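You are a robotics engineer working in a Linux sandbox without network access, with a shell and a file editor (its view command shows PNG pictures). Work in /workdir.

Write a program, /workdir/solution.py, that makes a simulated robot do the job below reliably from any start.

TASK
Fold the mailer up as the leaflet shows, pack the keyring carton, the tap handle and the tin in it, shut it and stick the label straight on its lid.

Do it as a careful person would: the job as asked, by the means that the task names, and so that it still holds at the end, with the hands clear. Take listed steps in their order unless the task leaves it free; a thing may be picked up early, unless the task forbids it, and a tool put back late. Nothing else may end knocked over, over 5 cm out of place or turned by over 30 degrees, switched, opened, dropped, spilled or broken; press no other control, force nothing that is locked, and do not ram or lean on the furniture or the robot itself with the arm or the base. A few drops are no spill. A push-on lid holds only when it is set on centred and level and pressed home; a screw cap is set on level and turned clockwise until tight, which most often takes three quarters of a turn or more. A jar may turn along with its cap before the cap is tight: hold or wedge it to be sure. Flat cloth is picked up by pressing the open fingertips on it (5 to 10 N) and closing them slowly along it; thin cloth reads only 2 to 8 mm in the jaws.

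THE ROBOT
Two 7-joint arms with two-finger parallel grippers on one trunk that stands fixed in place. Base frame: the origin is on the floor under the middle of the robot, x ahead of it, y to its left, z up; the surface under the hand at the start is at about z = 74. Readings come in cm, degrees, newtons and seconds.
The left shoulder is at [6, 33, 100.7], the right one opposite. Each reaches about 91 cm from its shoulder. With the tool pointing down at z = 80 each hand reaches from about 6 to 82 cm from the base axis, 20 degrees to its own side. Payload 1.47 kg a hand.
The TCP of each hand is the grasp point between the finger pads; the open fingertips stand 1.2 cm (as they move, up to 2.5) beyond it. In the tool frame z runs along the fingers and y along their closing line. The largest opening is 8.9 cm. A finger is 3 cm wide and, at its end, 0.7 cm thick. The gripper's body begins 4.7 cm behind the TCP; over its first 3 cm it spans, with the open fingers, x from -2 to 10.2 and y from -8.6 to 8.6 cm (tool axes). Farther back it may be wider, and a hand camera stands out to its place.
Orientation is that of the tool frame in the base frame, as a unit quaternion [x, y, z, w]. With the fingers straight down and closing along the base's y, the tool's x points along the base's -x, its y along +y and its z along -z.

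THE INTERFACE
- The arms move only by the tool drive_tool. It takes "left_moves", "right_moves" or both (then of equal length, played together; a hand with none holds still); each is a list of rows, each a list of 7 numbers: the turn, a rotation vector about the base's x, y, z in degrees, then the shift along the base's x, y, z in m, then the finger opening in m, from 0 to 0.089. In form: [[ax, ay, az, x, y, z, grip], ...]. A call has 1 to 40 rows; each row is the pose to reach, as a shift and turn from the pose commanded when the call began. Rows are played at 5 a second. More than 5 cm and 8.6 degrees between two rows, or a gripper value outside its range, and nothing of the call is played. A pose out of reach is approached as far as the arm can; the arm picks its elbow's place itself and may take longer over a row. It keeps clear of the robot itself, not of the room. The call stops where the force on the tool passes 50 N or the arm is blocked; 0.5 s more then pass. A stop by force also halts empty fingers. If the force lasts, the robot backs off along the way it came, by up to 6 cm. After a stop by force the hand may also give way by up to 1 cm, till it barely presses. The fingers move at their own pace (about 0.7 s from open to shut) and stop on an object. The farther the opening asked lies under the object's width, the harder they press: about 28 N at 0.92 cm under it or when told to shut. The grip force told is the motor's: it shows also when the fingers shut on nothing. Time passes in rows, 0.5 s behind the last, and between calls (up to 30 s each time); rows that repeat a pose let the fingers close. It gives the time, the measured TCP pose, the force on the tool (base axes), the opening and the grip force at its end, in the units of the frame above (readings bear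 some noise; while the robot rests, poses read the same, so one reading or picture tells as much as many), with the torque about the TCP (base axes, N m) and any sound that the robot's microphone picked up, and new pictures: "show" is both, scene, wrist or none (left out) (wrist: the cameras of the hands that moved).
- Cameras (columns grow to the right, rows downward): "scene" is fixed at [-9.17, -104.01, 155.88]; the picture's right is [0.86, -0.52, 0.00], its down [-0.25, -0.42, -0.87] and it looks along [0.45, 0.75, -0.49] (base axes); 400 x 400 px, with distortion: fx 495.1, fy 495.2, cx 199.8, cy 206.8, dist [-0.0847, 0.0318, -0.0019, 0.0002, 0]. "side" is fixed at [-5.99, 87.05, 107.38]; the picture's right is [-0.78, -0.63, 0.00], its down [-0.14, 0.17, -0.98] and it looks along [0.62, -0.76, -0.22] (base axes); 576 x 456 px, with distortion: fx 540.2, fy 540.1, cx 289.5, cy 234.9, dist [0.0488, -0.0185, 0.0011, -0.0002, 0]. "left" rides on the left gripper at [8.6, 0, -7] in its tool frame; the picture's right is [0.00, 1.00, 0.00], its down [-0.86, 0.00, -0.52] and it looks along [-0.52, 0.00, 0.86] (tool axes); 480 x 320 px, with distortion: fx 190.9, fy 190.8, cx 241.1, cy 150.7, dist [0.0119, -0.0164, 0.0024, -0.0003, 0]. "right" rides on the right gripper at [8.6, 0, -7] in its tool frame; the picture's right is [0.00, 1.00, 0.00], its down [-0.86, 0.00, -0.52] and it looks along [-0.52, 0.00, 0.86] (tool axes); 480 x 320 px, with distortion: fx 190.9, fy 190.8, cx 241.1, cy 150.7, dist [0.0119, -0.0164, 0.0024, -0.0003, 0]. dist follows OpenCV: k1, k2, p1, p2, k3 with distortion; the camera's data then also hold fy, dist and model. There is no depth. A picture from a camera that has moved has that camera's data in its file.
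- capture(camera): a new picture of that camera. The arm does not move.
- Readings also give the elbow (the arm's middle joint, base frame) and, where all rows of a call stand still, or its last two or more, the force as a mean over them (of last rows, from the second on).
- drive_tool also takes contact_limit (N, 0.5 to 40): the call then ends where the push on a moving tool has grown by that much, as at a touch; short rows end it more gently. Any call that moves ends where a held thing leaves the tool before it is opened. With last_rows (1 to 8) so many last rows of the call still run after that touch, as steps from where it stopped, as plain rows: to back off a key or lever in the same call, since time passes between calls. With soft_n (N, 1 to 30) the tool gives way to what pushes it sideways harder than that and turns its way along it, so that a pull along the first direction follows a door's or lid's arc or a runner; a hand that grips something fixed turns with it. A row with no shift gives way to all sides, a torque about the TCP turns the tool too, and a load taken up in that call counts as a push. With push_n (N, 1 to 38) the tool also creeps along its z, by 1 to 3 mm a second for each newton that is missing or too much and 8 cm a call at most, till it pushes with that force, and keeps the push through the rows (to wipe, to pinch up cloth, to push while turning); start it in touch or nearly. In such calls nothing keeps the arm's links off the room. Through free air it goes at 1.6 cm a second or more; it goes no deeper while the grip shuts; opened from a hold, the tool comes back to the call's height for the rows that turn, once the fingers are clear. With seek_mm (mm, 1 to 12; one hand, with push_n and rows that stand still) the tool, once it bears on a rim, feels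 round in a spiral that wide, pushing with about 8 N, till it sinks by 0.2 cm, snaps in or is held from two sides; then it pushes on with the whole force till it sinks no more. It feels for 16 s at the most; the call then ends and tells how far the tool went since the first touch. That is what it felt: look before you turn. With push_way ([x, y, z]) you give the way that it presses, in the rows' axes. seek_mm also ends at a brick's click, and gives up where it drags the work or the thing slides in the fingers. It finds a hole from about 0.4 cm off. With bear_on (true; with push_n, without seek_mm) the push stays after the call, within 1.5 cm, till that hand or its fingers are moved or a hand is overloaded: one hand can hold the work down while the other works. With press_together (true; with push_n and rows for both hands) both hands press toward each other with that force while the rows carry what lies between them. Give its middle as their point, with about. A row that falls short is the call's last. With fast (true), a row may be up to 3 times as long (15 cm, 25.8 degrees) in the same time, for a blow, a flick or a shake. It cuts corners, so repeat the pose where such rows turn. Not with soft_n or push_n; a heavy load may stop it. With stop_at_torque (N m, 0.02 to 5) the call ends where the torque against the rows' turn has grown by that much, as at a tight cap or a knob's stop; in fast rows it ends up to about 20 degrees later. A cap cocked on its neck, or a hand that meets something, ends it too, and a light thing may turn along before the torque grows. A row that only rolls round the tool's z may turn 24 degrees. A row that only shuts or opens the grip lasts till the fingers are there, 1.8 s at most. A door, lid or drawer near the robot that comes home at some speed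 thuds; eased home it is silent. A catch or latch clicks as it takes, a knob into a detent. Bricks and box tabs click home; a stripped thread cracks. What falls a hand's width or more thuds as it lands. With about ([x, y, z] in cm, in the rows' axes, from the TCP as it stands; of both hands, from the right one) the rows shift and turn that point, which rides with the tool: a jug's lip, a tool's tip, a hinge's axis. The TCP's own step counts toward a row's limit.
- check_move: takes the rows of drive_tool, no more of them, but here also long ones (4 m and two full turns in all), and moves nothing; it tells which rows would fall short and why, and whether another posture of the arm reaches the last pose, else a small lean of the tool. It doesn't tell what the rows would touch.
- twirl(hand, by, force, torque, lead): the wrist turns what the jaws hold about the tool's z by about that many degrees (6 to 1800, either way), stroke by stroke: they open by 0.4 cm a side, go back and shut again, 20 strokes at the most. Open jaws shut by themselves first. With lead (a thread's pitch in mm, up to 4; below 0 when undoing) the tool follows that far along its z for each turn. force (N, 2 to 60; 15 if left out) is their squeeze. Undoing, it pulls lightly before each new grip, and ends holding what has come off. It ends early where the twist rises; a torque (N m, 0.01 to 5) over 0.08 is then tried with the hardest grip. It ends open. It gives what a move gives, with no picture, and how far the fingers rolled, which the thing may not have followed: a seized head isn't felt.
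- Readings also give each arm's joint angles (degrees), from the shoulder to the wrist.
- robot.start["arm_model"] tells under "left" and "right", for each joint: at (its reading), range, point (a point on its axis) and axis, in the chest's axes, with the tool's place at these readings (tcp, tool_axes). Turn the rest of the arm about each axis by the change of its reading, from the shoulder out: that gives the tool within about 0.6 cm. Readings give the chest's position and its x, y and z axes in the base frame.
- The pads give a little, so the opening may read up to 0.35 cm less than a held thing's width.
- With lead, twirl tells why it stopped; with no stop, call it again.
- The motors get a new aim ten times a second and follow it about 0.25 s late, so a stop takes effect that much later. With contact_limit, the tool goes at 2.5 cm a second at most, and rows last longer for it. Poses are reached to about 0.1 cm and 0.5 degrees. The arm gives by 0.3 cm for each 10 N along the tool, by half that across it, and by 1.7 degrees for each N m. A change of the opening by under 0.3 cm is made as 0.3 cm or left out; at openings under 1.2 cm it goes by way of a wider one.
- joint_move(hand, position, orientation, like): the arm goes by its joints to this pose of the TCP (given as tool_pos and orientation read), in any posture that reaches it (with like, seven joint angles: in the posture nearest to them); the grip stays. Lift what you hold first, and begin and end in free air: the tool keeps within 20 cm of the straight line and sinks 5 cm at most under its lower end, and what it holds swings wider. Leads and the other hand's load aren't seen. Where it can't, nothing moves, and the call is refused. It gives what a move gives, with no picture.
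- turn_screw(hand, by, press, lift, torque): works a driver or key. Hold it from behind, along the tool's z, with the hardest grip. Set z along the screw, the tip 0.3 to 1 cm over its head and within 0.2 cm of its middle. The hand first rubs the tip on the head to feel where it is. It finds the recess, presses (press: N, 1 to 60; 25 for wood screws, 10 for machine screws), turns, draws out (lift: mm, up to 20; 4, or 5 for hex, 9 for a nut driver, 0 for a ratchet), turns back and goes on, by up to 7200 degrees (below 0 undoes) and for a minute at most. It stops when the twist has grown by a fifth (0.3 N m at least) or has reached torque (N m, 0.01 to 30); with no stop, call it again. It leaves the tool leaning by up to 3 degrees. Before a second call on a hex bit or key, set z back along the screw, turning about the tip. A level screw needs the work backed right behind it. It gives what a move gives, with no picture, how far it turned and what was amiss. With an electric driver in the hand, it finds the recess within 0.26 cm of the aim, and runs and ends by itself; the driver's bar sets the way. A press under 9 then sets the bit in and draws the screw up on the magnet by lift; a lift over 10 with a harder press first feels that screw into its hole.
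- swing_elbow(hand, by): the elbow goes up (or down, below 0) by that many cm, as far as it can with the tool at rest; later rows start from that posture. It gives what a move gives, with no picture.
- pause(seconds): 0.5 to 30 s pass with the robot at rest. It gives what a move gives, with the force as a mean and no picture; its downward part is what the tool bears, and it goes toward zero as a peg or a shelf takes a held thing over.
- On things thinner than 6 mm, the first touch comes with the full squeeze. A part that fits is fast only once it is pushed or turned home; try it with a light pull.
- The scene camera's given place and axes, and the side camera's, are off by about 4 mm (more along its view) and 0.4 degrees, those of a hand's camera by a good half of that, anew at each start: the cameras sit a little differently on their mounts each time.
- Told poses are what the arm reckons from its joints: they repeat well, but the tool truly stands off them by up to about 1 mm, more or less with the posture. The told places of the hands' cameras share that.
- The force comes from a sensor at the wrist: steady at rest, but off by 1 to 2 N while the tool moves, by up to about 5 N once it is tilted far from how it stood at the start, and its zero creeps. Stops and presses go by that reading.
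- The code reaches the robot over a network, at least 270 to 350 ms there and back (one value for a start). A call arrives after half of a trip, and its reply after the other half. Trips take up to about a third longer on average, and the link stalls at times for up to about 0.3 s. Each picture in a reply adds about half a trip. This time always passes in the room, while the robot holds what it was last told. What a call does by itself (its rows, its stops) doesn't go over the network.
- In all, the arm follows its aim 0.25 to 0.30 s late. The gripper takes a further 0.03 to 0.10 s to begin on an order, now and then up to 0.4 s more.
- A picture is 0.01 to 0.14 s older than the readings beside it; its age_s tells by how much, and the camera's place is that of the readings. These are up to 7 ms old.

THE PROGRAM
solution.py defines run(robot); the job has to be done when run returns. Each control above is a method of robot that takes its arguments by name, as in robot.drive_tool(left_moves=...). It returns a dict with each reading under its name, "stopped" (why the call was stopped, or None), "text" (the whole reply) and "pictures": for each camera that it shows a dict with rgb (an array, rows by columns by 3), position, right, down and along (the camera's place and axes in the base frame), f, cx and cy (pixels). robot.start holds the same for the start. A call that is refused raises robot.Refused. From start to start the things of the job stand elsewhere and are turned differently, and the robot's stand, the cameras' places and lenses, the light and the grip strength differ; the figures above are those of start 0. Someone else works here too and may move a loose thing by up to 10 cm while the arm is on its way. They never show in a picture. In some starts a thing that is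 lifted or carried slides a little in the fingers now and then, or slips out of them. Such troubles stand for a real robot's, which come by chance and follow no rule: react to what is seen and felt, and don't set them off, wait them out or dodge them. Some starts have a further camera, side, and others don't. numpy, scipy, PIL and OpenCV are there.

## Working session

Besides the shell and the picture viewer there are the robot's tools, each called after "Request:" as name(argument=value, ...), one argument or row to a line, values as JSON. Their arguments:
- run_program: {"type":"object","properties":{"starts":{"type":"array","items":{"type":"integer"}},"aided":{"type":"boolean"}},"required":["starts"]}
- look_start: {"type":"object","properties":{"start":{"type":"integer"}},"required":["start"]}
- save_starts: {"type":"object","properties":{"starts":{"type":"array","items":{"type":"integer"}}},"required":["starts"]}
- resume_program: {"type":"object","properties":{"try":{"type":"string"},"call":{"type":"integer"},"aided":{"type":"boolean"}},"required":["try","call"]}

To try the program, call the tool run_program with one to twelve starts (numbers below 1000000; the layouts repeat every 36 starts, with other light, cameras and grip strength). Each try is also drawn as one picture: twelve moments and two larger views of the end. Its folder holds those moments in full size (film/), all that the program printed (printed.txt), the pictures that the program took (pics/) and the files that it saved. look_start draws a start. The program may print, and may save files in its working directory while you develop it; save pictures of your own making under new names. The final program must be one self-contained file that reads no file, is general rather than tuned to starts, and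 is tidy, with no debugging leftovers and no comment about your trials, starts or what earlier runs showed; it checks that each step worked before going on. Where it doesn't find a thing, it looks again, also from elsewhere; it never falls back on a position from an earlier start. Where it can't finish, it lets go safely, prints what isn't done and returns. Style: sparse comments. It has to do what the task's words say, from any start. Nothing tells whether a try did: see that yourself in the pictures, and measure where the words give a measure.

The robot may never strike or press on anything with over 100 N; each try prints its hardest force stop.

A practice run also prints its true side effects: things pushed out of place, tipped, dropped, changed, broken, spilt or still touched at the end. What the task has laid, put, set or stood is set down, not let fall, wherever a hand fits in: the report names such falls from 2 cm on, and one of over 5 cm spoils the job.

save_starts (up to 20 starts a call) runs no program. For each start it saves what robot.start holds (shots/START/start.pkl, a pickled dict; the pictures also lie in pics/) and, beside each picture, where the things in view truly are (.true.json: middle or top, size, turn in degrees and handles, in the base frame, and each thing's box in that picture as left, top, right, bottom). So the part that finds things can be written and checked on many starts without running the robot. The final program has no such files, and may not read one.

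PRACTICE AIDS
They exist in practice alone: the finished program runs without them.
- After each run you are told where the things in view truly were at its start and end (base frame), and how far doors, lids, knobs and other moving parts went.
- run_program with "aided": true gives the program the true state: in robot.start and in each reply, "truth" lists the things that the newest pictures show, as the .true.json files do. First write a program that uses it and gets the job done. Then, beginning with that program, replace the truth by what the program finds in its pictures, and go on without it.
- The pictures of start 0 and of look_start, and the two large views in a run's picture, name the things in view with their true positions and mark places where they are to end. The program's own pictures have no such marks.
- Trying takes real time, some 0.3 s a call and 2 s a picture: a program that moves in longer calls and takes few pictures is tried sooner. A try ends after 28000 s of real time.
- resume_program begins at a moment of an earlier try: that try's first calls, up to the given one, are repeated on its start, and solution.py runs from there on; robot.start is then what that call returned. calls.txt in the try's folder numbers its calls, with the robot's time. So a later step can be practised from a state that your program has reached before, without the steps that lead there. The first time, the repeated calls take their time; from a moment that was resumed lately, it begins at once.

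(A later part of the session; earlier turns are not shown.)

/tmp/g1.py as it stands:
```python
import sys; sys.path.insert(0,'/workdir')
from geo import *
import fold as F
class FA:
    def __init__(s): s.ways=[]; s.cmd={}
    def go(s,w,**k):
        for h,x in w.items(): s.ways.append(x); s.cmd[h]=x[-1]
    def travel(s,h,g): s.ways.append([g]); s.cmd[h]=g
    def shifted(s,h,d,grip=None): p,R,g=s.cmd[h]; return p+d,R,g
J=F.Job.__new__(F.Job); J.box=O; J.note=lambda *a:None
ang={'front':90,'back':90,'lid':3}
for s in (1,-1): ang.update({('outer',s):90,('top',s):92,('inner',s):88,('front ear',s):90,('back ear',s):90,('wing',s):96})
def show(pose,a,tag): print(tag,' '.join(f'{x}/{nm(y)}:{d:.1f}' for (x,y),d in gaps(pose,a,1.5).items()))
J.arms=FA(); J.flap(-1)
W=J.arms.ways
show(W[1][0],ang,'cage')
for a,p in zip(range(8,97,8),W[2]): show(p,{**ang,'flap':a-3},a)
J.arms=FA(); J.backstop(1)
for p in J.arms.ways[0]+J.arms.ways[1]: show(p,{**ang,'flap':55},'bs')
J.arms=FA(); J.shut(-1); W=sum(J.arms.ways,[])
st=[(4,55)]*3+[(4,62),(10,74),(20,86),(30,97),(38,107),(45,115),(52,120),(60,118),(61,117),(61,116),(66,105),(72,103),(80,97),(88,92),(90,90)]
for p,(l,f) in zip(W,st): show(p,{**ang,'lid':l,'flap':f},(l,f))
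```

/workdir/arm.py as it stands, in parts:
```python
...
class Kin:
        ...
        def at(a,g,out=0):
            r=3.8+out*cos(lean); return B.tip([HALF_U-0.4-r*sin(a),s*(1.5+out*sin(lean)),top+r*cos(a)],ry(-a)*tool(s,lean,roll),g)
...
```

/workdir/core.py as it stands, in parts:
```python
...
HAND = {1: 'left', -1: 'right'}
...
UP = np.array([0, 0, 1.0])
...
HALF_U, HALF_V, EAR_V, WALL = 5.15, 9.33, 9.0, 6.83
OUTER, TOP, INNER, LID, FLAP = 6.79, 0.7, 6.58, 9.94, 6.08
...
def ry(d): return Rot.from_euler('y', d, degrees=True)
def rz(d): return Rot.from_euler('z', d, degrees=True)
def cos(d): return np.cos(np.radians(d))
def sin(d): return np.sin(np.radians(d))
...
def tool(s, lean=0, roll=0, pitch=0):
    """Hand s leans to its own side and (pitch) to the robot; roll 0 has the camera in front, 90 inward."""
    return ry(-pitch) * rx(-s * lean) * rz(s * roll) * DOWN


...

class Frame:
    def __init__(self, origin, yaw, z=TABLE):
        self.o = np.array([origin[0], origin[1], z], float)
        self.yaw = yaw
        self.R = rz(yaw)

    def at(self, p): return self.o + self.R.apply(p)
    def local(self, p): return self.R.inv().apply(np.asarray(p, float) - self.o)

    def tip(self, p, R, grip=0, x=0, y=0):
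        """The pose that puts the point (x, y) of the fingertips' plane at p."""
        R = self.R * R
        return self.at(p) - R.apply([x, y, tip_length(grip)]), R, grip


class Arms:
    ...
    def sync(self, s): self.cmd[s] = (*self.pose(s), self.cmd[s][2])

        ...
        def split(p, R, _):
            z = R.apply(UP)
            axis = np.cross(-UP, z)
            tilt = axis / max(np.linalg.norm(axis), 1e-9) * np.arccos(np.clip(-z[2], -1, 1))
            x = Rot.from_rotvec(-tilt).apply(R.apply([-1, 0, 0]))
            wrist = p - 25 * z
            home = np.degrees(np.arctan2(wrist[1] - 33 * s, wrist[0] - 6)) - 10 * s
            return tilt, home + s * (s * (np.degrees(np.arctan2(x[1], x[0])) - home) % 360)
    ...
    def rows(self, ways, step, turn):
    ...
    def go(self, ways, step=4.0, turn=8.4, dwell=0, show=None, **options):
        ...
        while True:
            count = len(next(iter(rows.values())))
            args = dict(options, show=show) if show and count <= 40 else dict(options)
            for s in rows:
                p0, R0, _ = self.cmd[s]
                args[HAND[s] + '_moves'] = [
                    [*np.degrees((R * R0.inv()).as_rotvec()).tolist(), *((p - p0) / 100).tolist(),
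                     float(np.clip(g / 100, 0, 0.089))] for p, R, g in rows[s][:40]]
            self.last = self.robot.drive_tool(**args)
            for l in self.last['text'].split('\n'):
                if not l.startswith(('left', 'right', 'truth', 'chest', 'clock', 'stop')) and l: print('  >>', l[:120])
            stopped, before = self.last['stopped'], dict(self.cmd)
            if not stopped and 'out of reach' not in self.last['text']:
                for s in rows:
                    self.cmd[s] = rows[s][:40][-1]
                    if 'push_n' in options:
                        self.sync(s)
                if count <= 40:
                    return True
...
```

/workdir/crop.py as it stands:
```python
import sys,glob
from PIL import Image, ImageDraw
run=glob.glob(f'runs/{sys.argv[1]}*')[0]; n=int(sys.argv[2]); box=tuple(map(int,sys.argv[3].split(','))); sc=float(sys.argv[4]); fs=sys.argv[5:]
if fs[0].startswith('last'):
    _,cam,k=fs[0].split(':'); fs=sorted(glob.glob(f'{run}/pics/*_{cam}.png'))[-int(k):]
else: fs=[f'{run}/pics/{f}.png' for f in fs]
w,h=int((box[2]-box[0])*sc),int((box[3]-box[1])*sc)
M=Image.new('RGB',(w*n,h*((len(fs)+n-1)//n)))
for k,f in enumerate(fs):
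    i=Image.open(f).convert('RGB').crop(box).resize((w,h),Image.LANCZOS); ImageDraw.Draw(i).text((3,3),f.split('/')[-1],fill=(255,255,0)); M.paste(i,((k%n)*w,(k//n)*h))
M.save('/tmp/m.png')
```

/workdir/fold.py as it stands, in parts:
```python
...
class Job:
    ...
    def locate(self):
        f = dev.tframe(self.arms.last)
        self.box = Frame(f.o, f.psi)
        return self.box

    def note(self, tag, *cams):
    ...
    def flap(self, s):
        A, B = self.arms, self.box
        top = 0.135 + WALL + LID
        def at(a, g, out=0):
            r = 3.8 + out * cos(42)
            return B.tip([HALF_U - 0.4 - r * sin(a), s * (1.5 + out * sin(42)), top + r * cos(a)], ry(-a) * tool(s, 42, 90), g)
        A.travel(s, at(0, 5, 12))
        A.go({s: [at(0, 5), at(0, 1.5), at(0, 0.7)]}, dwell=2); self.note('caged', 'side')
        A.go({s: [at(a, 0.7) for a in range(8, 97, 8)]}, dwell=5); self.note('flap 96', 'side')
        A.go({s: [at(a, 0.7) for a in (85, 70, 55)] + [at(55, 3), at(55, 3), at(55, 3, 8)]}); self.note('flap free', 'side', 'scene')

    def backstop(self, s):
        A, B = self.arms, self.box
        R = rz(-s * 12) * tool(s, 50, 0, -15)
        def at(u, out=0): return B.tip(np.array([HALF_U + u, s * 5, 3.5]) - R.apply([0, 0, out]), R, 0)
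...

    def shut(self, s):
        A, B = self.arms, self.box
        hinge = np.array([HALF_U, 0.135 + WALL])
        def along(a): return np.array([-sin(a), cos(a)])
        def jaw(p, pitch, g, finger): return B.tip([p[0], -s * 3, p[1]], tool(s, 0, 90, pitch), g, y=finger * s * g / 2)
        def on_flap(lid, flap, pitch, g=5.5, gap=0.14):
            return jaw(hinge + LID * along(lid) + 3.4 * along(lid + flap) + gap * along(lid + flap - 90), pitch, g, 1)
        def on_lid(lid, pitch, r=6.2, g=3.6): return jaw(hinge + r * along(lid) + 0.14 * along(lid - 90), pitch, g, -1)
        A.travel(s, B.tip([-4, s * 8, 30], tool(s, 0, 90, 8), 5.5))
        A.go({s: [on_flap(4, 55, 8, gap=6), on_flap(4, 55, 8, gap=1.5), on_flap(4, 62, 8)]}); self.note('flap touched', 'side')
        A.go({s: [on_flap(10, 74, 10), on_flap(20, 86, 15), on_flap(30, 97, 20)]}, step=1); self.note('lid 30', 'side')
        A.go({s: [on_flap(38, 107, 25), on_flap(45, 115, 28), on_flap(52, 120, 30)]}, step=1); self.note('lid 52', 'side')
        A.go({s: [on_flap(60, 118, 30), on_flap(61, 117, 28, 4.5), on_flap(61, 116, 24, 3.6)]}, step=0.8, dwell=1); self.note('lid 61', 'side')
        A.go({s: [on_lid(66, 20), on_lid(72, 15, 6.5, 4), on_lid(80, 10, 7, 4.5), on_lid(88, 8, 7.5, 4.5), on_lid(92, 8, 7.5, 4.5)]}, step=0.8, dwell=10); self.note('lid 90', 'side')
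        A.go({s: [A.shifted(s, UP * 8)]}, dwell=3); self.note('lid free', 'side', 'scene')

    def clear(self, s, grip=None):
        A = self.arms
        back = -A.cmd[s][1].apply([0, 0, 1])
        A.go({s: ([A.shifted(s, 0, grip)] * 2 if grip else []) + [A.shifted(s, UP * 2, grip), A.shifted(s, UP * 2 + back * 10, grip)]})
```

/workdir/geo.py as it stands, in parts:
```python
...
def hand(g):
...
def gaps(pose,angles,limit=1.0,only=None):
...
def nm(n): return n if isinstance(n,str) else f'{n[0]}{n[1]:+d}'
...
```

```bash
cd /workdir && python3 - <<'E'
s=open('fold.py').read()
s=s.replace("""            r = 3.8 + out * cos(42)
            return B.tip([HALF_U - 0.4 - r * sin(a), s * (1.5 + out * sin(42)), top + r * cos(a)], ry(-a) * tool(s, 42, 90), g)""","""            r = 3.6 + out * cos(75)
            return B.tip([HALF_U - 0.4 - r * sin(a), s * (4.5 + out * sin(75)), top + r * cos(a)], ry(-a) * tool(s, 75, 270), g)""")
s=s.replace("""        A.travel(s, at(0, 5, 12))
        A.go({s: [at(0, 5), at(0, 1.5)""","""        A.travel(s, B.tip([0, s * 20, 27], tool(s, 10, 200), 5))
        A.travel(s, at(0, 5, 10))
        A.go({s: [at(0, 5), at(0, 1.5)""")
open('fold.py','w').write(s)
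c=open('core.py').read()
c=c.replace("""            self.last = self.robot.drive_tool(**args)
""","""            self.last = self.robot.drive_tool(**args)
            log(self.last, rows)
""")
c=c.replace("class Frame:","""def log(r, rows):
    import json
    with open('joints.jsonl', 'a') as f:
        f.write(json.dumps({'t': r['clock'], 'q': {s: r[HAND[s] + '_joint angles'] for s in HAND}, 'rows': {s: [[*p, *R.as_quat(), g] for p, R, g in w[:40]] for s, w in rows.items()}}) + '\\n')


class Frame:""")
open('core.py','w').write(c)
E
python3 /tmp/g1.py | sed -n '1,13p'
cat > solution.py <<'E'
import sys; sys.path.insert(0,'/workdir')
from fold import *
def run(robot):
    J=Job(robot); A=J.arms; B=J.box
    p,R,g=B.tip([0,-20,27],tool(-1,10,90),0)
    A.last=robot.joint_move(hand='right',position=p.tolist(),orientation=R.as_quat().tolist(),like=[20,-10,0,120,0,60,-70]); A.sync(-1)
    print(A.last['clock'],A.last['right_joint angles'])
    J.flap(-1)
    print(A.last['right_joint angles'])
    J.clear(1,4); A.sync(1); B=J.locate()
    J.backstop(1); J.locate()
    J.shut(-1)
    J.clear(1); robot.pause(seconds=10); J.note('end','side','scene')
E
```

```text
cage 
8 pad/flap:1.4
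16 pad/flap:0.0 link/flap:1.2
24 pad/flap:0.0 link/flap:1.2
bs 
bs 
bs 
bs pad/back:0.0 pad/lid:1.2 pad/back ear+1:1.4 link/back:1.4 link/lid:1.5 body/lid:0.7 body/wing+1:0.8
(4, 55) 
(4, 55) 
(4, 55) pad/flap:1.1
(4, 62) pad/flap:0.0
(10, 74) pad/flap:0.0
```

Request:
resume_program(
  try="runs/036_start0",
  call=217,
  aided=true,
)

```text
start 0: the program ran to its end; ended at 503 s after 35 calls; force stops 0; side effects: none; picture: runs/038_start0/film.png
truly, at the start (base frame, cm): mailer middle [41.9, -0.4, 74.1], turned -100.0 degrees; keyring carton middle [64.9, 17.5, 74.8], turned 1.0 degrees; mailer inside top [42.3, -0.4, 74.3], turned -100.0 degrees; tap handle middle [52.5, 32.3, 74.9], turned 118.0 degrees; tin middle [35.6, 27.1, 74.9], turned 21.0 degrees; label middle [54.5, -34.6, 81.6], turned -61.0 degrees; mailer right outer wall middle [39.7, -12.9, 74.1], turned to -0.0 degrees (shut 90.0, open 0.0); mailer left inner wall middle [45.3, 19.5, 74.1], turned to -0.0 degrees (shut 90.0, open 0.0); mailer right front ear middle [31.7, -10.0, 74.1], turned to -0.0 degrees (shut 90.0, open 0.0); mailer right wall top middle [39.0, -16.6, 74.1], turned to -0.0 degrees (shut 90.0, open 0.0); mailer right inner wall middle [38.4, -20.2, 74.1], turned to -0.0 degrees (shut 90.0, open 0.0); mailer left wall top middle [44.7, 15.9, 74.1], turned to -0.0 degrees (shut 90.0, open 0.0); mailer right back ear middle [48.2, -12.9, 74.1], turned to 0.0 degrees (shut 90.0, open 0.0); mailer front wall middle [33.5, 1.1, 74.1], turned to 0.0 degrees (shut 90.0, open 0.0); mailer back wall middle [50.3, -1.8, 74.1], turned to -0.0 degrees (shut 90.0, open 0.0); mailer left outer wall middle [44.1, 12.2, 74.1], turned to -0.0 degrees (shut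 90.0, open 0.0)
truly, at the end (base frame, cm): mailer middle [41.8, 0.1, 74.1], turned -95.0 degrees; tap handle middle [41.4, -0.7, 78.7], turned 84.0 degrees; tin middle [41.6, 0.1, 76.9], turned -12.0 degrees; label middle [54.5, -34.6, 81.6], turned -61.0 degrees; mailer tuck flap middle [36.0, 0.6, 86.8], turned to 41.9 degrees (shut 90.0, open 0.0); mailer lid middle [42.9, 0.1, 84.0], turned to 51.0 degrees (shut 90.0, open 0.0); mailer left lid wing middle [42.1, 8.1, 82.0], turned to 95.0 degrees (shut 90.0, open 0.0); mailer left wall top middle [42.6, 9.1, 80.9], turned to 91.4 degrees (shut 90.0, open 0.0); mailer front wall middle [36.8, 0.6, 77.5], turned to 90.9 degrees (shut 90.0, open 0.0); mailer right lid wing middle [40.8, -7.7, 82.0], turned to 96.5 degrees (shut 90.0, open 0.0); mailer left inner wall middle [42.5, 8.8, 77.6], turned to 88.0 degrees (shut 90.0, open 0.0); mailer left front ear middle [39.8, 9.4, 77.4], turned to 89.5 degrees (shut 90.0, open 0.0); mailer left outer wall middle [42.6, 9.5, 77.6], turned to 89.6 degrees (shut 90.0, open 0.0); mailer right wall top middle [41.1, -8.8, 80.9], turned to 92.3 degrees (shut 90.0, open 0.0); mailer back wall middle [46.9, -0.3, 77.6], turned to 91.1 degrees (shut 90.0, open 0.0); mailer right inner wall middle [41.1, -8.5, 77.6], turned to 87.1 degrees (shut 90.0, open 0.0)
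truly, parts that move: mailer right outer wall turns from 90 (shut) to 0 (open) degrees: -0 at the start, -0 to 89.6 on the way, 89.6 at the end; mailer left inner wall turns from 90 (shut) to 0 (open) degrees: -0 at the start, -0 to 88 on the way, 88 at the end; mailer right front ear turns from 90 (shut) to 0 (open) degrees: -0 at the start, -0 to -0 on the way, -0 at the end; mailer right wall top turns from 90 (shut) to 0 (open) degrees: -0 at the start, -0 to 93 on the way, 92.3 at the end; mailer right inner wall turns from 90 (shut) to 0 (open) degrees: -0 at the start, -0 to 87.1 on the way, 87.1 at the end; mailer left wall top turns from 90 (shut) to 0 (open) degrees: -0 at the start, -0 to 93.2 on the way, 91.4 at the end; mailer right back ear turns from 90 (shut) to 0 (open) degrees: 0 at the start, 0 to 0 on the way, 0 at the end; mailer front wall turns from 90 (shut) to 0 (open) degrees: 0 at the start, 0 to 91.1 on the way, 90.9 at the end
428.0 [15.4, -27.0, -0.7, 133.0, 9.4, 70.1, -68.3]
438 caged L-0,1,7 R-0,-0,0 FW=90 LBE=90 LFE=90 LIW=88 LLW=95 LOW=90 LWT=92 L=3 RLW=97 @43.3,-0.5,-10,t0
442 flap 96 L-1,2,6 R0,0,6 L=8 TF=83 @43.4,-0.5,-10,t0
446 flap free L-0,0,5 R0,-0,0 BW=90 @43.3,-0.6,-10,t0
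[-2.7, -14.0, -2.5, 163.6, 100.4, 73.4, -25.9]
463 backstop L0,-1,-0 R0,-0,0  @43.3,-0.5,-10,t0
471 flap touched L-0,-0,-0 R0,0,2 L=10 TF=48 
474 lid 30 L0,0,-0 R-3,-0,5 L=30 TF=86 @43.4,-0.5,-10,t0
477 lid 52 L1,-0,-1 R-3,-1,6 L=35 TF=95 
480 lid 61 L4,-1,0 R-5,0,4 L=68 TF=58 @43.6,-0.6,-9,t0
485 lid 90 L0,-0,-0 R-3,-2,11 L=87 TF=41 @41.8,0.2,-5,t0
489 lid free L-0,-0,-1 R-0,0,0 L=51 @41.8,0.1,-5,t0
491 end L0,0,-0 R0,0,0 RWT=92
```

```bash
cd /workdir && python3 crop.py 038 3 230,120,490,360 1.9 last:side:9 && grep -n capture runs/038_start0/calls.txt | tail -14 | tr '\n' ' '; tail -40 runs/038_start0/calls.txt | tr '\n' ';'
```

```text
222:222 438.0 s capture 224:224 442.8 s capture 226:226 446.3 s capture 227:227 446.8 s capture 232:232 463.2 s capture 235:235 471.0 s capture 237:237 474.0 s capture 239:239 477.0 s capture 241:241 479.9 s capture 244:244 485.6 s capture 247:247 488.9 s capture 248:248 489.4 s capture 251:251 502.5 s capture 252:252 503.0 s capture 213 416.6 s drive_tool;214 416.9 s capture;215 420.9 s drive_tool;216 421.2 s capture;217 424.9 s drive_tool;218 428.0 s joint_move;219 432.0 s drive_tool;220 435.2 s drive_tool;221 437.7 s drive_tool;222 438.0 s capture;223 442.4 s drive_tool;224 442.8 s capture;225 446.0 s drive_tool;226 446.3 s capture;227 446.8 s capture;228 449.8 s drive_tool;229 458.6 s drive_tool;230 460.2 s drive_tool;231 462.9 s drive_tool;232 463.2 s capture;233 468.2 s drive_tool;234 470.7 s drive_tool;235 471.0 s capture;236 473.6 s drive_tool;237 474.0 s capture;238 476.7 s drive_tool;239 477.0 s capture;240 479.5 s drive_tool;241 479.9 s capture;242 481.0 s drive_tool;243 485.3 s drive_tool;244 485.6 s capture;245 487.1 s drive_tool;246 488.6 s drive_tool;247 488.9 s capture;248 489.4 s capture;249 491.3 s drive_tool;250 502.1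 s pause;251 502.5 s capture;252 503.0 s capture;
```

View /tmp/m.png

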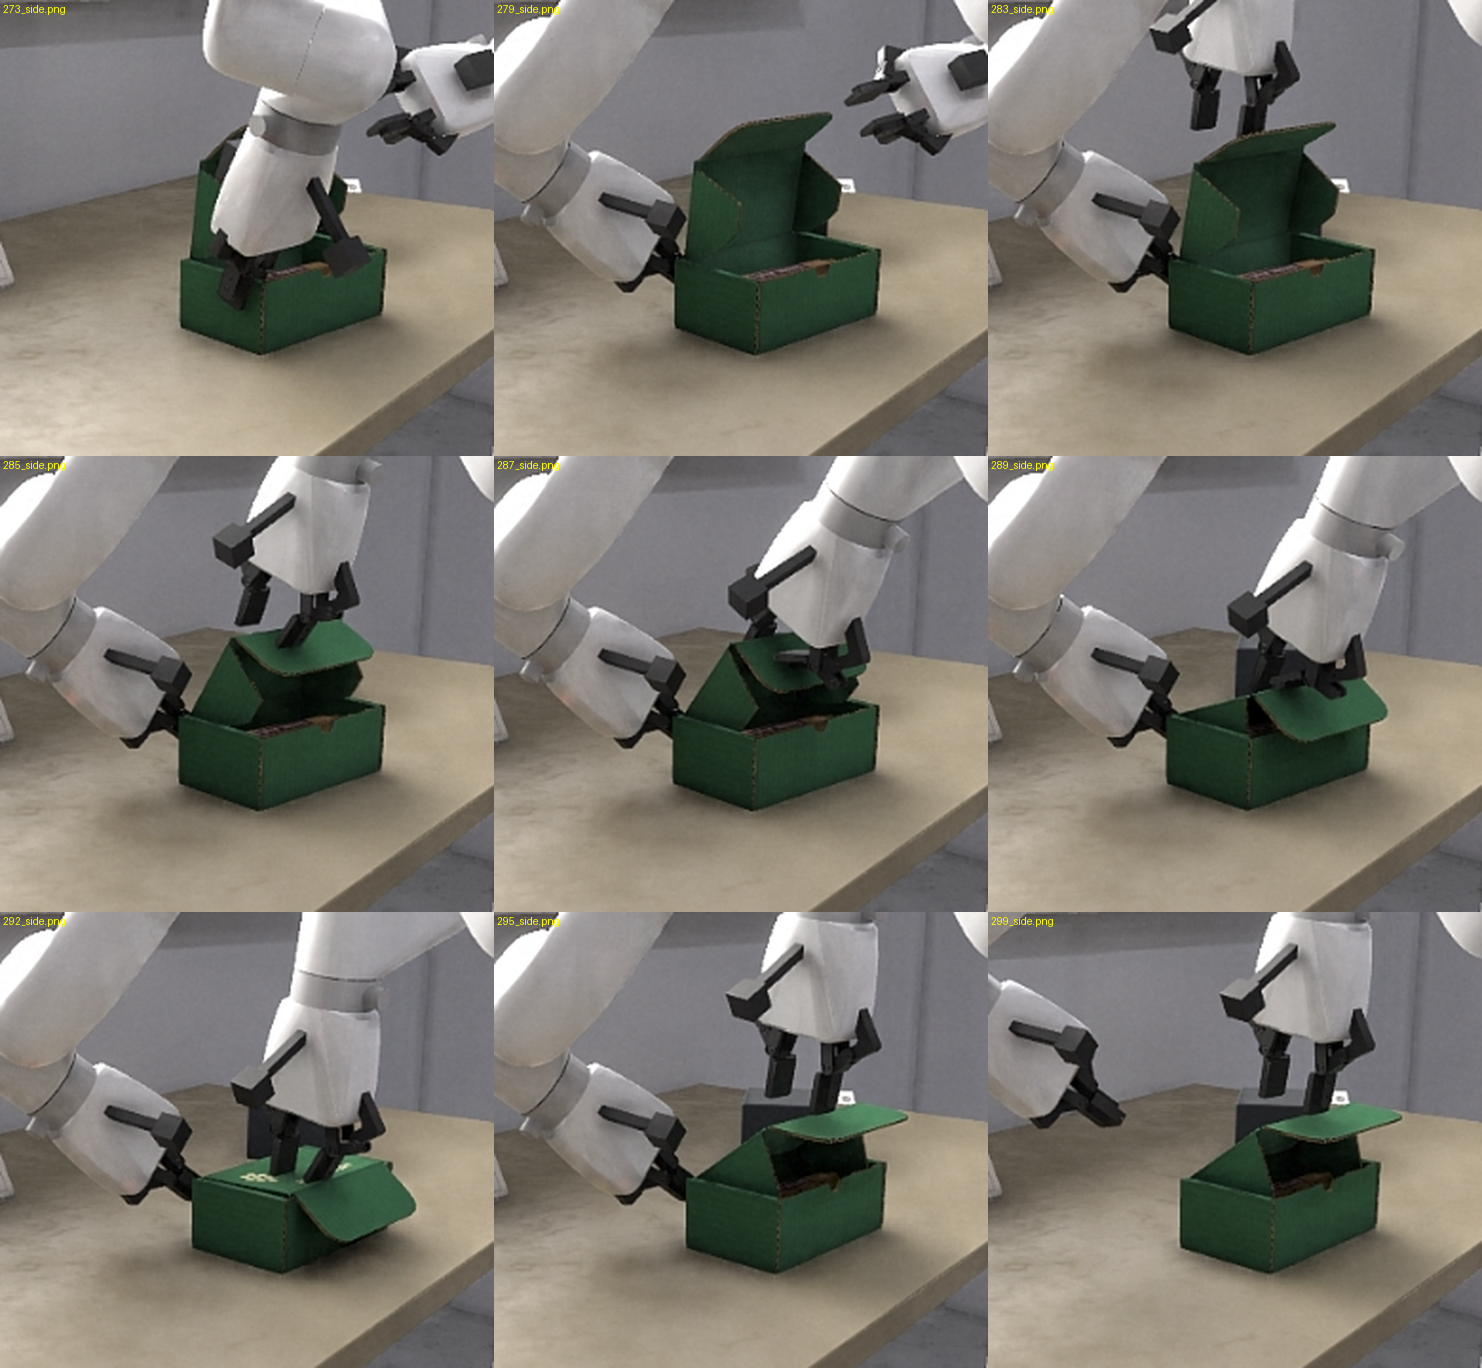

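```bash
cd /workdir && python3 - <<'E'
s=open('fold.py').read()
a=s.index("    def backstop(self, s):"); b=s.index("    def clear(self")
s=s[:a]+'''    def shut(self, s):
        A, B = self.arms, self.box
        hinge = np.array([HALF_U, 0.135 + WALL])
        def along(a): return np.array([-sin(a), cos(a)])
        def on_flap(lid, flap, pitch, gap=0.55):
            p = hinge + LID * along(lid) + 3.6 * along(lid + flap) + gap * along(lid + flap - 90)
            return B.tip([p[0], s * 2, p[1]], tool(s, 0, 270, pitch), 0)
        def on_lid(lid, gap=0.5, out=0):
            p = hinge + 6.5 * along(lid) + gap * along(lid - 90)
            return B.tip([p[0], -s * (2.5 + out), p[1]], tool(-s, 50, 90, -12), 0, x=-1.5)
        A.travel(s, B.tip([-2, s * 8, 28], tool(s, 0, 270, 5), 0))
        A.travel(-s, on_lid(30, 4, 13))
        A.go({s: [on_flap(4, 48, 5, gap=5), on_flap(4, 48, 5, gap=1.5), on_flap(4, 60, 5)]}); self.note('flap touched', 'side')
        A.go({s: [on_flap(9, 76, 8), on_flap(16, 92, 12), on_flap(24, 106, 16), on_flap(32, 116, 20)]}, step=1); self.note('lid 30', 'side')
        A.go({-s: [on_lid(30, 2), on_lid(32)]}); self.note('A on', 'side')
        path = (38, 122, 23), (45, 126, 26), (52, 127, 30), (60, 124, 30)
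        A.go({s: [on_flap(*p) for p in path], -s: [on_lid(p[0] + 2) for p in path]}, step=0.8); self.note('lid 60', 'side')
        A.go({s: [on_flap(63, 110, 30), on_flap(63, 100, 30, 2), B.tip([-9, s * 6, 14], tool(s, 0, 270, 20), 0)], -s: [on_lid(66), on_lid(68), on_lid(68)]}, step=1); self.note('B off', 'side')
        A.go({-s: [on_lid(a) for a in (74, 80, 86, 92, 95)]}, step=0.8, dwell=10); self.note('lid 90', 'side')
        A.go({-s: [A.shifted(-s, UP * 8)]}, dwell=3); self.note('lid free', 'side', 'scene')

'''+s[b:]
open('fold.py','w').write(s)
E
cat > /tmp/g2.py <<'E'
exec(open('/tmp/g1.py').read().split("J.arms=FA(); J.flap")[0])
from scipy.spatial import cKDTree
def cloud(p): return np.concatenate([p[1].apply(P)+p[0] for P in hand(p[2]).values()])
class FB(FA):
    def go(s,w,**k):
        for i in range(max(map(len,w.values()))):
            for h,x in w.items(): s.cmd[h]=x[i]
            s.ways.append(dict(s.cmd))
    def travel(s,h,g): s.cmd[h]=g
J.arms=FB(); J.shut(-1)
st=[(4,46),(4,46),(4,60),(9,76),(16,92),(24,106),(32,116),(32,116),(32,116),(38,122),(45,126),(52,127),(60,124),(65,106),(67,105),(67,105),(74,101),(80,97),(86,93),(90,90),(90,90)]
for c,(l,f) in zip(J.arms.ways,st):
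    print((l,f),'hands %.1f'%cKDTree(cloud(c[1])).query(cloud(c[-1]))[0].min(),end=' ')
    for h in c: print('|',' '.join(f'{x}/{nm(y)}:{d:.1f}' for (x,y),d in gaps(c[h],{**ang,'lid':l,'flap':f},1.2).items()),end=' ')
    print()
E
python3 /tmp/g2.py
cat > solution.py <<'E'
import sys; sys.path.insert(0,'/workdir')
from fold import *
def run(robot):
    J=Job(robot); A=J.arms; B=J.box
    J.shut(-1)
    robot.pause(seconds=10); J.note('end','side','scene')
E
```

```text
(4, 46) hands 11.7 |  |  
(4, 46) hands 11.2 | pad/flap:1.0 |  
(4, 60) hands 11.1 | pad/flap:0.2 |  
(9, 76) hands 11.4 | pad/flap:0.3 |  
(16, 92) hands 12.1 | pad/flap:0.4 |  
(24, 106) hands 13.1 | pad/flap:0.3 |  
(32, 116) hands 13.6 | pad/flap:0.2 |  
(32, 116) hands 1.6 | pad/flap:0.2 |  
(32, 116) hands 1.6 | pad/flap:0.2 | pad/lid:0.1 link/lid:1.1 link/flap:1.1 
(38, 122) hands 1.3 | pad/flap:0.1 | pad/lid:0.0 link/lid:1.2 
(45, 126) hands 1.1 | pad/lid:1.2 pad/flap:0.0 | pad/lid:0.0 
(52, 127) hands 1.0 | pad/lid:1.0 pad/flap:0.0 | pad/lid:0.0 
(60, 124) hands 1.1 | pad/lid:0.8 pad/flap:0.0 | pad/lid:0.0 
(65, 106) hands 1.5 | pad/front:0.8 pad/lid:1.0 pad/flap:0.0 | pad/lid:0.2 
(67, 105) hands 3.2 |  | pad/lid:0.2 
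(67, 105) hands 7.9 |  | pad/lid:0.2 
(74, 101) hands 7.7 |  | pad/lid:0.3 
(80, 97) hands 7.7 |  | pad/lid:0.4 
(86, 93) hands 7.7 |  | pad/lid:0.3 
(90, 90) hands 7.8 |  | pad/lid:0.1 
(90, 90) hands 7.8 |  | pad/lid:0.0 
```

```bash
cd /workdir && sed -i 's/-s \* (2.5 + out), p\[1\]\], tool(-s, 50, 90, -12), 0, x=-1.5)/-s * (3.5 + out), p[1]], tool(-s, 45, 270, -12), 0, x=1.5)/; s/s \* 2, p\[1\]\], tool(s, 0, 270, pitch), 0)/s * 2.5, p[1]], tool(s, 0, 270, pitch), 0)/; s/def on_flap(lid, flap, pitch, gap=0.55)/def on_flap(lid, flap, pitch, gap=0.4)/; s/def on_lid(lid, gap=0.5, out=0)/def on_lid(lid, gap=0.4, out=0)/' fold.py && python3 /tmp/g2.py | sed -n '7,16p'
```

```text
(32, 116) hands 14.5 | pad/flap:0.0 |  
(32, 116) hands 3.1 | pad/flap:0.0 |  
(32, 116) hands 2.4 | pad/flap:0.0 | pad/lid:0.0 
(38, 122) hands 2.5 | pad/flap:0.0 | pad/lid:0.0 
(45, 126) hands 2.7 | pad/lid:1.1 pad/flap:0.0 | pad/lid:0.0 
(52, 127) hands 2.6 | pad/lid:0.9 pad/flap:0.0 | pad/lid:0.0 
(60, 124) hands 2.5 | pad/lid:0.6 pad/flap:0.0 | pad/lid:0.0 
(65, 106) hands 2.6 | pad/front:0.8 pad/lid:0.9 pad/flap:0.0 | pad/lid:0.1 
(67, 105) hands 3.7 |  | pad/lid:0.1 
(67, 105) hands 7.4 |  | pad/lid:0.1 
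```

Request:
resume_program(
  try="runs/038_start0",
  call=228,
  aided=true,
)

```text
start 0: the program ran to its end; ended at 495 s after 20 calls; force stops 0; side effects: none; picture: runs/039_start0/film.png
truly, at the start (base frame, cm): mailer middle [41.9, -0.4, 74.1], turned -100.0 degrees; keyring carton middle [64.9, 17.5, 74.8], turned 1.0 degrees; mailer inside top [42.3, -0.4, 74.3], turned -100.0 degrees; tap handle middle [52.5, 32.3, 74.9], turned 118.0 degrees; tin middle [35.6, 27.1, 74.9], turned 21.0 degrees; label middle [54.5, -34.6, 81.6], turned -61.0 degrees; mailer right outer wall middle [39.7, -12.9, 74.1], turned to -0.0 degrees (shut 90.0, open 0.0); mailer left inner wall middle [45.3, 19.5, 74.1], turned to -0.0 degrees (shut 90.0, open 0.0); mailer right front ear middle [31.7, -10.0, 74.1], turned to -0.0 degrees (shut 90.0, open 0.0); mailer right wall top middle [39.0, -16.6, 74.1], turned to -0.0 degrees (shut 90.0, open 0.0); mailer right inner wall middle [38.4, -20.2, 74.1], turned to -0.0 degrees (shut 90.0, open 0.0); mailer left wall top middle [44.7, 15.9, 74.1], turned to -0.0 degrees (shut 90.0, open 0.0); mailer right back ear middle [48.2, -12.9, 74.1], turned to 0.0 degrees (shut 90.0, open 0.0); mailer front wall middle [33.5, 1.1, 74.1], turned to 0.0 degrees (shut 90.0, open 0.0); mailer back wall middle [50.3, -1.8, 74.1], turned to -0.0 degrees (shut 90.0, open 0.0); mailer left outer wall middle [44.1, 12.2, 74.1], turned to -0.0 degrees (shut 90.0, open 0.0)
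truly, at the end (base frame, cm): mailer middle [46.5, -0.8, 74.1], turned -97.0 degrees; keyring carton middle [46.5, -0.7, 75.1], turned 173.0 degrees; mailer inside top [46.9, -0.9, 74.3], turned -97.0 degrees; tap handle middle [45.6, -1.6, 78.7], turned 80.0 degrees; tin middle [45.9, -0.8, 76.9], turned -15.0 degrees; label middle [54.5, -34.6, 81.6], turned -61.0 degrees; mailer tuck flap middle [40.6, -0.1, 87.2], turned to 34.5 degrees (shut 90.0, open 0.0); mailer lid middle [47.5, -1.0, 84.0], turned to 51.1 degrees (shut 90.0, open 0.0); mailer left lid wing middle [47.0, 7.1, 82.0], turned to 95.0 degrees (shut 90.0, open 0.0); mailer left wall top middle [47.5, 8.1, 80.9], turned to 91.9 degrees (shut 90.0, open 0.0); mailer front wall middle [41.4, -0.2, 77.5], turned to 90.7 degrees (shut 90.0, open 0.0); mailer left front ear middle [44.7, 8.5, 77.4], turned to 89.5 degrees (shut 90.0, open 0.0); mailer left inner wall middle [47.5, 7.8, 77.6], turned to 87.5 degrees (shut 90.0, open 0.0); mailer left outer wall middle [47.6, 8.5, 77.6], turned to 89.6 degrees (shut 90.0, open 0.0); mailer right lid wing middle [45.1, -8.6, 82.0], turned to 96.5 degrees (shut 90.0, open 0.0); mailer right wall top middle [45.4, -9.8, 80.9], turned to 92.8 degrees (shut 90.0, open 0.0)
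truly, parts that move: mailer right outer wall turns from 90 (shut) to 0 (open) degrees: -0 at the start, -0 to 89.6 on the way, 89.6 at the end; mailer left inner wall turns from 90 (shut) to 0 (open) degrees: -0 at the start, -0 to 87.9 on the way, 87.5 at the end; mailer right front ear turns from 90 (shut) to 0 (open) degrees: -0 at the start, -0 to -0 on the way, -0 at the end; mailer right wall top turns from 90 (shut) to 0 (open) degrees: -0 at the start, -0 to 93 on the way, 92.8 at the end; mailer right inner wall turns from 90 (shut) to 0 (open) degrees: -0 at the start, -0 to 86.6 on the way, 86.6 at the end; mailer left wall top turns from 90 (shut) to 0 (open) degrees: -0 at the start, -0 to 93.2 on the way, 91.9 at the end; mailer right back ear turns from 90 (shut) to 0 (open) degrees: 0 at the start, 0 to 0 on the way, 0 at the end; mailer front wall turns from 90 (shut) to 0 (open) degrees: 0 at the start, 0 to 90.7 on the way, 90.7 at the end
463 flap touched L0,-0,-1 R0,0,1 BW=90 LBE=90 LIW=87 LLW=95 LOW=90 LWT=92 L=10 RLW=97 RWT=93 TF=44 @43.3,-0.5,-10,t0
466 lid 30 L0,-0,-0 R-1,-0,3 FW=90 L=48 RIW=87 ROW=90 TF=66 @45.7,-0.8,-7,t0
469 A on L0,-0,-0 R-1,-0,3 TF=62 @45.7,-0.7,-7,t0
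472 lid 60 L-0,-0,-0 R-1,-0,2 LFE=90 L=70 TF=56 @46.6,-0.9,-7,t0
476 B off L1,-1,1 R-0,0,0 L=72 TF=45 
480 lid 90 L-3,2,12 R-0,-0,0 L=87 TF=32 @46.4,-0.8,-7,t0
482 lid free L-0,0,-0 R-0,-0,0 L=51 TF=34 @46.5,-0.8,-7,t0
482 end L-0,0,-0 R-0,-0,0
```

```bash
cd /workdir && python3 crop.py 039 3 230,120,490,360 1.9 last:side:8
```

```text
(no output)
```

View /tmp/m.png

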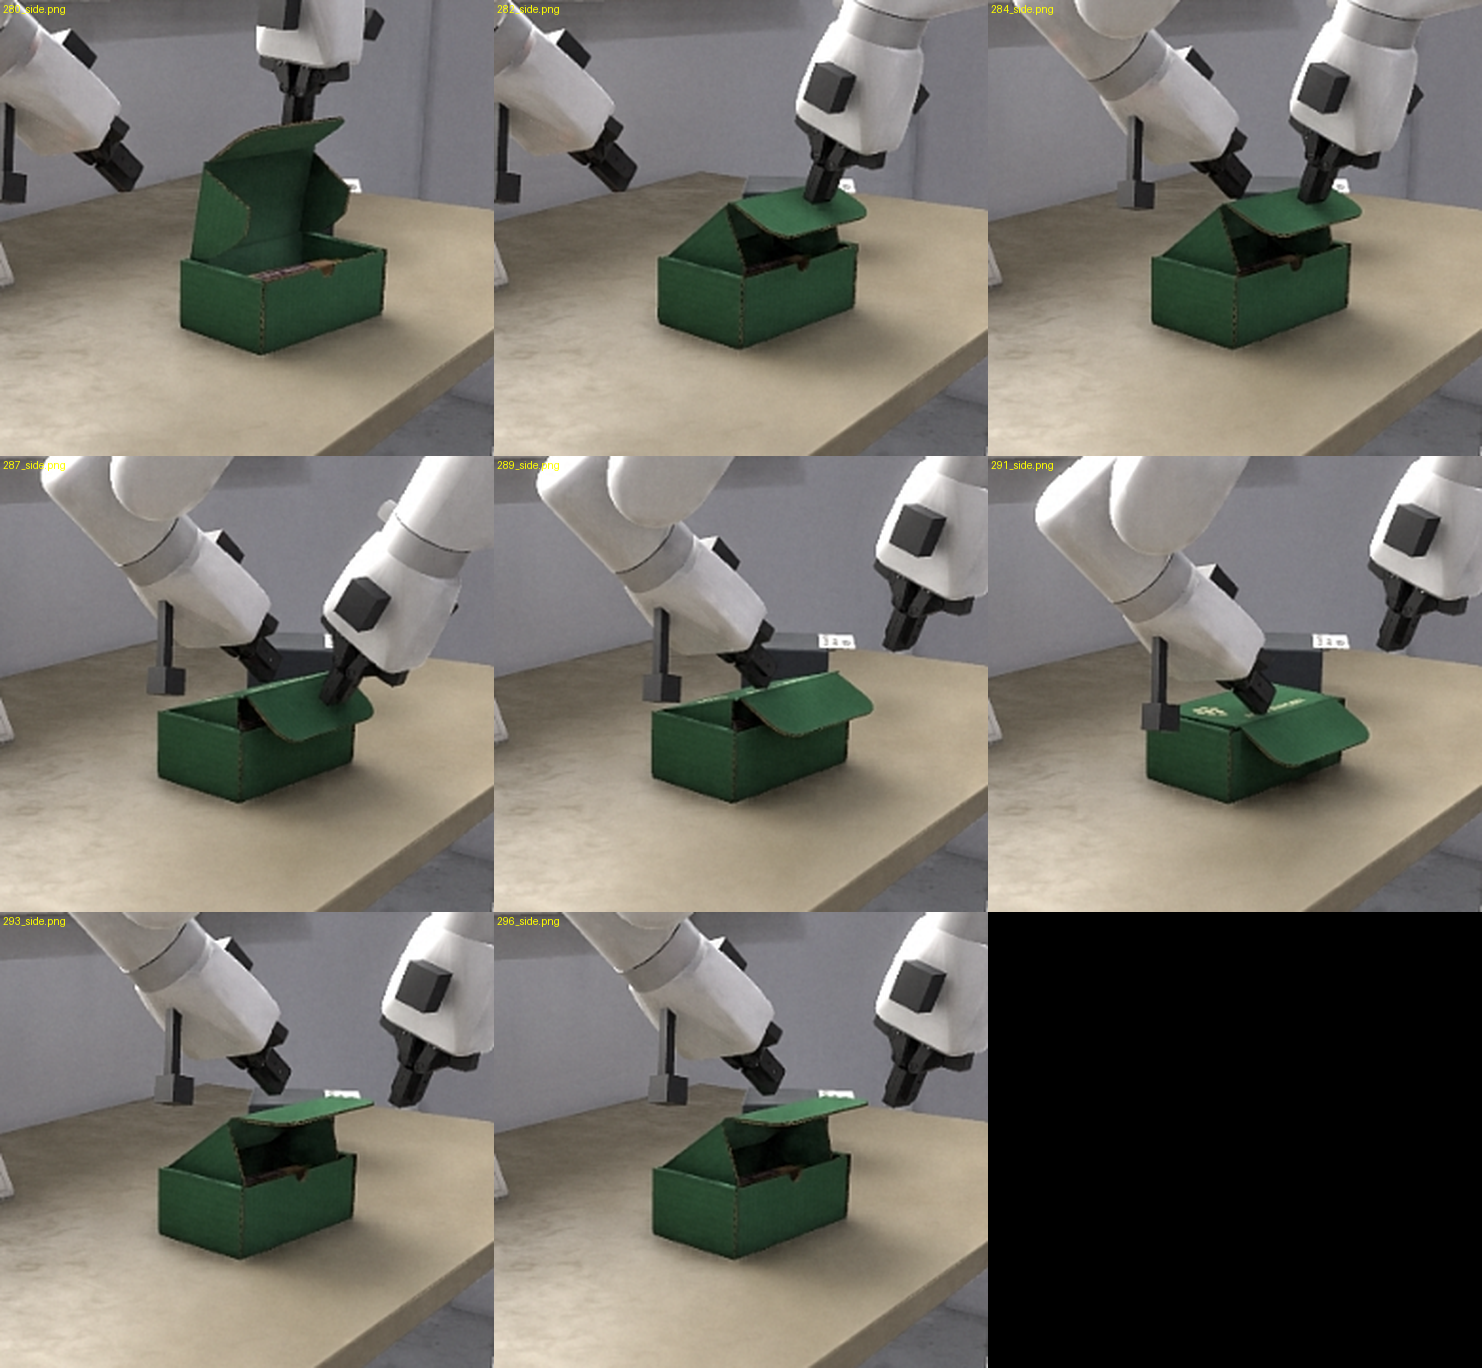

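```bash
cd /workdir && python3 - <<'E'
s=open('fold.py').read()
a=s.index("    def shut(self, s):"); b=s.index("    def clear(self")
s=s[:a]+'''    def backstop(self, s):
        A, B = self.arms, self.box
        R = rz(-s * 12) * tool(s, 50, 0, -15)
        def at(u, out=0): return B.tip(np.array([HALF_U + u, s * 4.5, 3.5]) - R.apply([0, 0, out]), R, 0)
        A.travel(s, B.tip([6, s * 22, 17], R, 0))
        A.go({s: [at(3.5, 12), at(3.5), at(1.55)]}, dwell=1); self.note('backstop', 'side')

    def shut(self, s):
        A, B = self.arms, self.box
        hinge = np.array([HALF_U, 0.135 + WALL])
        def along(a): return np.array([-sin(a), cos(a)])
        def on_flap(lid, flap, pitch, gap=0.4):
            p = hinge + LID * along(lid) + 3.0 * along(lid + flap) + gap * along(lid + flap - 90)
            return B.tip([p[0], -s * 3.5, p[1]], tool(s, 0, 270, pitch), 0)
        def on_lid(lid, gap=0.3):
            p = hinge + 8.3 * along(lid) + gap * along(lid - 90)
            return B.tip([p[0], 0, p[1]], tool(s, 0, 270, 5), 0)
        A.travel(s, B.tip([-2, s * 8, 28], tool(s, 0, 270, 5), 0))
        A.go({s: [on_flap(4, 48, 5, gap=5), on_flap(4, 48, 5, gap=1.5), on_flap(4, 60, 5)]}); self.note('flap touched', 'side')
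        A.go({s: [on_flap(9, 76, 8), on_flap(16, 92, 12), on_flap(24, 106, 16), on_flap(32, 116, 20)]}, step=1); self.note('lid 30', 'side')
        path = (38, 122, 23), (45, 126, 26), (52, 128, 30)
        A.go({s: [on_flap(*p) for p in path]}, step=0.8); self.note('lid 52', 'side')
        path = (60, 126, 30), (66, 120, 28), (69, 114, 26)
        A.go({s: [on_flap(*p) for p in path]}, step=0.8, dwell=10); self.note('lid 68', 'side')
        A.go({s: [on_flap(69, 100, 26), on_flap(66, 95, 26, 1.2), B.tip([-6.5, 0, 14], tool(s, 0, 270, 15), 0)]}, step=1); self.note('B off', 'side')
        A.go({s: [on_lid(55, 1), on_lid(60)] + [on_lid(a) for a in (68, 74, 80, 86, 90, 92)]}, step=0.8, dwell=10); self.note('lid 90', 'side')
        A.go({s: [A.shifted(s, UP * 8)]}, dwell=3); self.note('lid free', 'side', 'scene')

'''+s[b:]
open('fold.py','w').write(s)
E
cat > solution.py <<'E'
import sys; sys.path.insert(0,'/workdir')
from fold import *
def run(robot):
    J=Job(robot); A=J.arms; B=J.box
    J.backstop(1); J.locate()
    J.shut(-1); J.clear(1)
    robot.pause(seconds=20); J.note('end','side','scene')
E
```

```text
(no output)
```

Request:
resume_program(
  try="runs/038_start0",
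  call=228,
  aided=true,
)

```text
start 0: the program ran to its end; ended at 517 s after 24 calls; force stops 0; side effects: none; picture: runs/040_start0/film.png
truly, at the start (base frame, cm): mailer middle [41.9, -0.4, 74.1], turned -100.0 degrees; keyring carton middle [64.9, 17.5, 74.8], turned 1.0 degrees; mailer inside top [42.3, -0.4, 74.3], turned -100.0 degrees; tap handle middle [52.5, 32.3, 74.9], turned 118.0 degrees; tin middle [35.6, 27.1, 74.9], turned 21.0 degrees; label middle [54.5, -34.6, 81.6], turned -61.0 degrees; mailer right outer wall middle [39.7, -12.9, 74.1], turned to -0.0 degrees (shut 90.0, open 0.0); mailer left inner wall middle [45.3, 19.5, 74.1], turned to -0.0 degrees (shut 90.0, open 0.0); mailer right front ear middle [31.7, -10.0, 74.1], turned to -0.0 degrees (shut 90.0, open 0.0); mailer right wall top middle [39.0, -16.6, 74.1], turned to -0.0 degrees (shut 90.0, open 0.0); mailer right inner wall middle [38.4, -20.2, 74.1], turned to -0.0 degrees (shut 90.0, open 0.0); mailer left wall top middle [44.7, 15.9, 74.1], turned to -0.0 degrees (shut 90.0, open 0.0); mailer right back ear middle [48.2, -12.9, 74.1], turned to 0.0 degrees (shut 90.0, open 0.0); mailer front wall middle [33.5, 1.1, 74.1], turned to 0.0 degrees (shut 90.0, open 0.0); mailer back wall middle [50.3, -1.8, 74.1], turned to -0.0 degrees (shut 90.0, open 0.0); mailer left outer wall middle [44.1, 12.2, 74.1], turned to -0.0 degrees (shut 90.0, open 0.0)
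truly, at the end (base frame, cm): mailer middle [43.5, -0.6, 74.1], turned -97.0 degrees; tap handle middle [42.8, -1.4, 78.7], turned 80.0 degrees; tin middle [43.1, -0.7, 76.9], turned -15.0 degrees; label middle [54.5, -34.6, 81.6], turned -61.0 degrees; mailer tuck flap middle [37.6, 0.1, 86.8], turned to 40.7 degrees (shut 90.0, open 0.0); mailer lid middle [44.5, -0.8, 84.0], turned to 51.8 degrees (shut 90.0, open 0.0); mailer left lid wing middle [44.1, 7.3, 81.9], turned to 95.0 degrees (shut 90.0, open 0.0); mailer right lid wing middle [42.1, -8.4, 81.9], turned to 96.5 degrees (shut 90.0, open 0.0); mailer left wall top middle [44.6, 8.3, 80.9], turned to 91.5 degrees (shut 90.0, open 0.0); mailer front wall middle [38.5, 0.0, 77.5], turned to 90.9 degrees (shut 90.0, open 0.0); mailer right wall top middle [42.4, -9.6, 80.9], turned to 92.4 degrees (shut 90.0, open 0.0); mailer left outer wall middle [44.7, 8.6, 77.6], turned to 89.6 degrees (shut 90.0, open 0.0); mailer left inner wall middle [44.6, 7.9, 77.6], turned to 87.9 degrees (shut 90.0, open 0.0); mailer back wall middle [48.5, -1.3, 77.6], turned to 91.1 degrees (shut 90.0, open 0.0); mailer left front ear middle [41.8, 8.7, 77.4], turned to 89.5 degrees (shut 90.0, open 0.0); mailer right inner wall middle [42.4, -9.2, 77.6], turned to 87.0 degrees (shut 90.0, open 0.0)
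truly, parts that move: mailer right outer wall turns from 90 (shut) to 0 (open) degrees: -0 at the start, -0 to 89.6 on the way, 89.6 at the end; mailer left inner wall turns from 90 (shut) to 0 (open) degrees: -0 at the start, -0 to 87.9 on the way, 87.9 at the end; mailer right front ear turns from 90 (shut) to 0 (open) degrees: -0 at the start, -0 to -0 on the way, -0 at the end; mailer right wall top turns from 90 (shut) to 0 (open) degrees: -0 at the start, -0 to 93 on the way, 92.4 at the end; mailer right inner wall turns from 90 (shut) to 0 (open) degrees: -0 at the start, -0 to 87 on the way, 87 at the end; mailer left wall top turns from 90 (shut) to 0 (open) degrees: -0 at the start, -0 to 92.1 on the way, 91.5 at the end; mailer right back ear turns from 90 (shut) to 0 (open) degrees: 0 at the start, 0 to 0 on the way, 0 at the end; mailer front wall turns from 90 (shut) to 0 (open) degrees: 0 at the start, 0 to 91.1 on the way, 90.9 at the end
463 backstop L0,-0,-1 R0,0,0 BW=90 FW=90 LFE=90 LIW=87 LLW=95 LOW=90 LWT=92 L=7 RLW=97 RWT=93 TF=43 @43.3,-0.5,-10,t0
469 flap touched L-0,-0,-0 R0,0,1 L=9 RIW=86 
472 lid 30 L3,-0,-0 R-6,1,7 L=40 TF=96 @43.5,-0.4,-10,t0
475 lid 52 L11,-3,-0 R-11,2,7 BW=88 L=67 TF=93 @43.6,-0.4,-10,t4
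479 lid 68 L9,-1,-0 R-9,1,5 L=80 TF=78 @43.9,-0.4,-9,t0
482 B off L-0,-0,-1 R0,-0,-0 BW=91 L=46 TF=53 @43.5,-0.6,-8,t0
490 lid 90 L-0,0,-0 R-2,-1,10 L=87 TF=40 @43.5,-0.6,-7,t0
492 lid free L-0,-0,-1 R-0,-0,0 L=52 
495 end L-0,-1,-0 R-0,-0,-0
```

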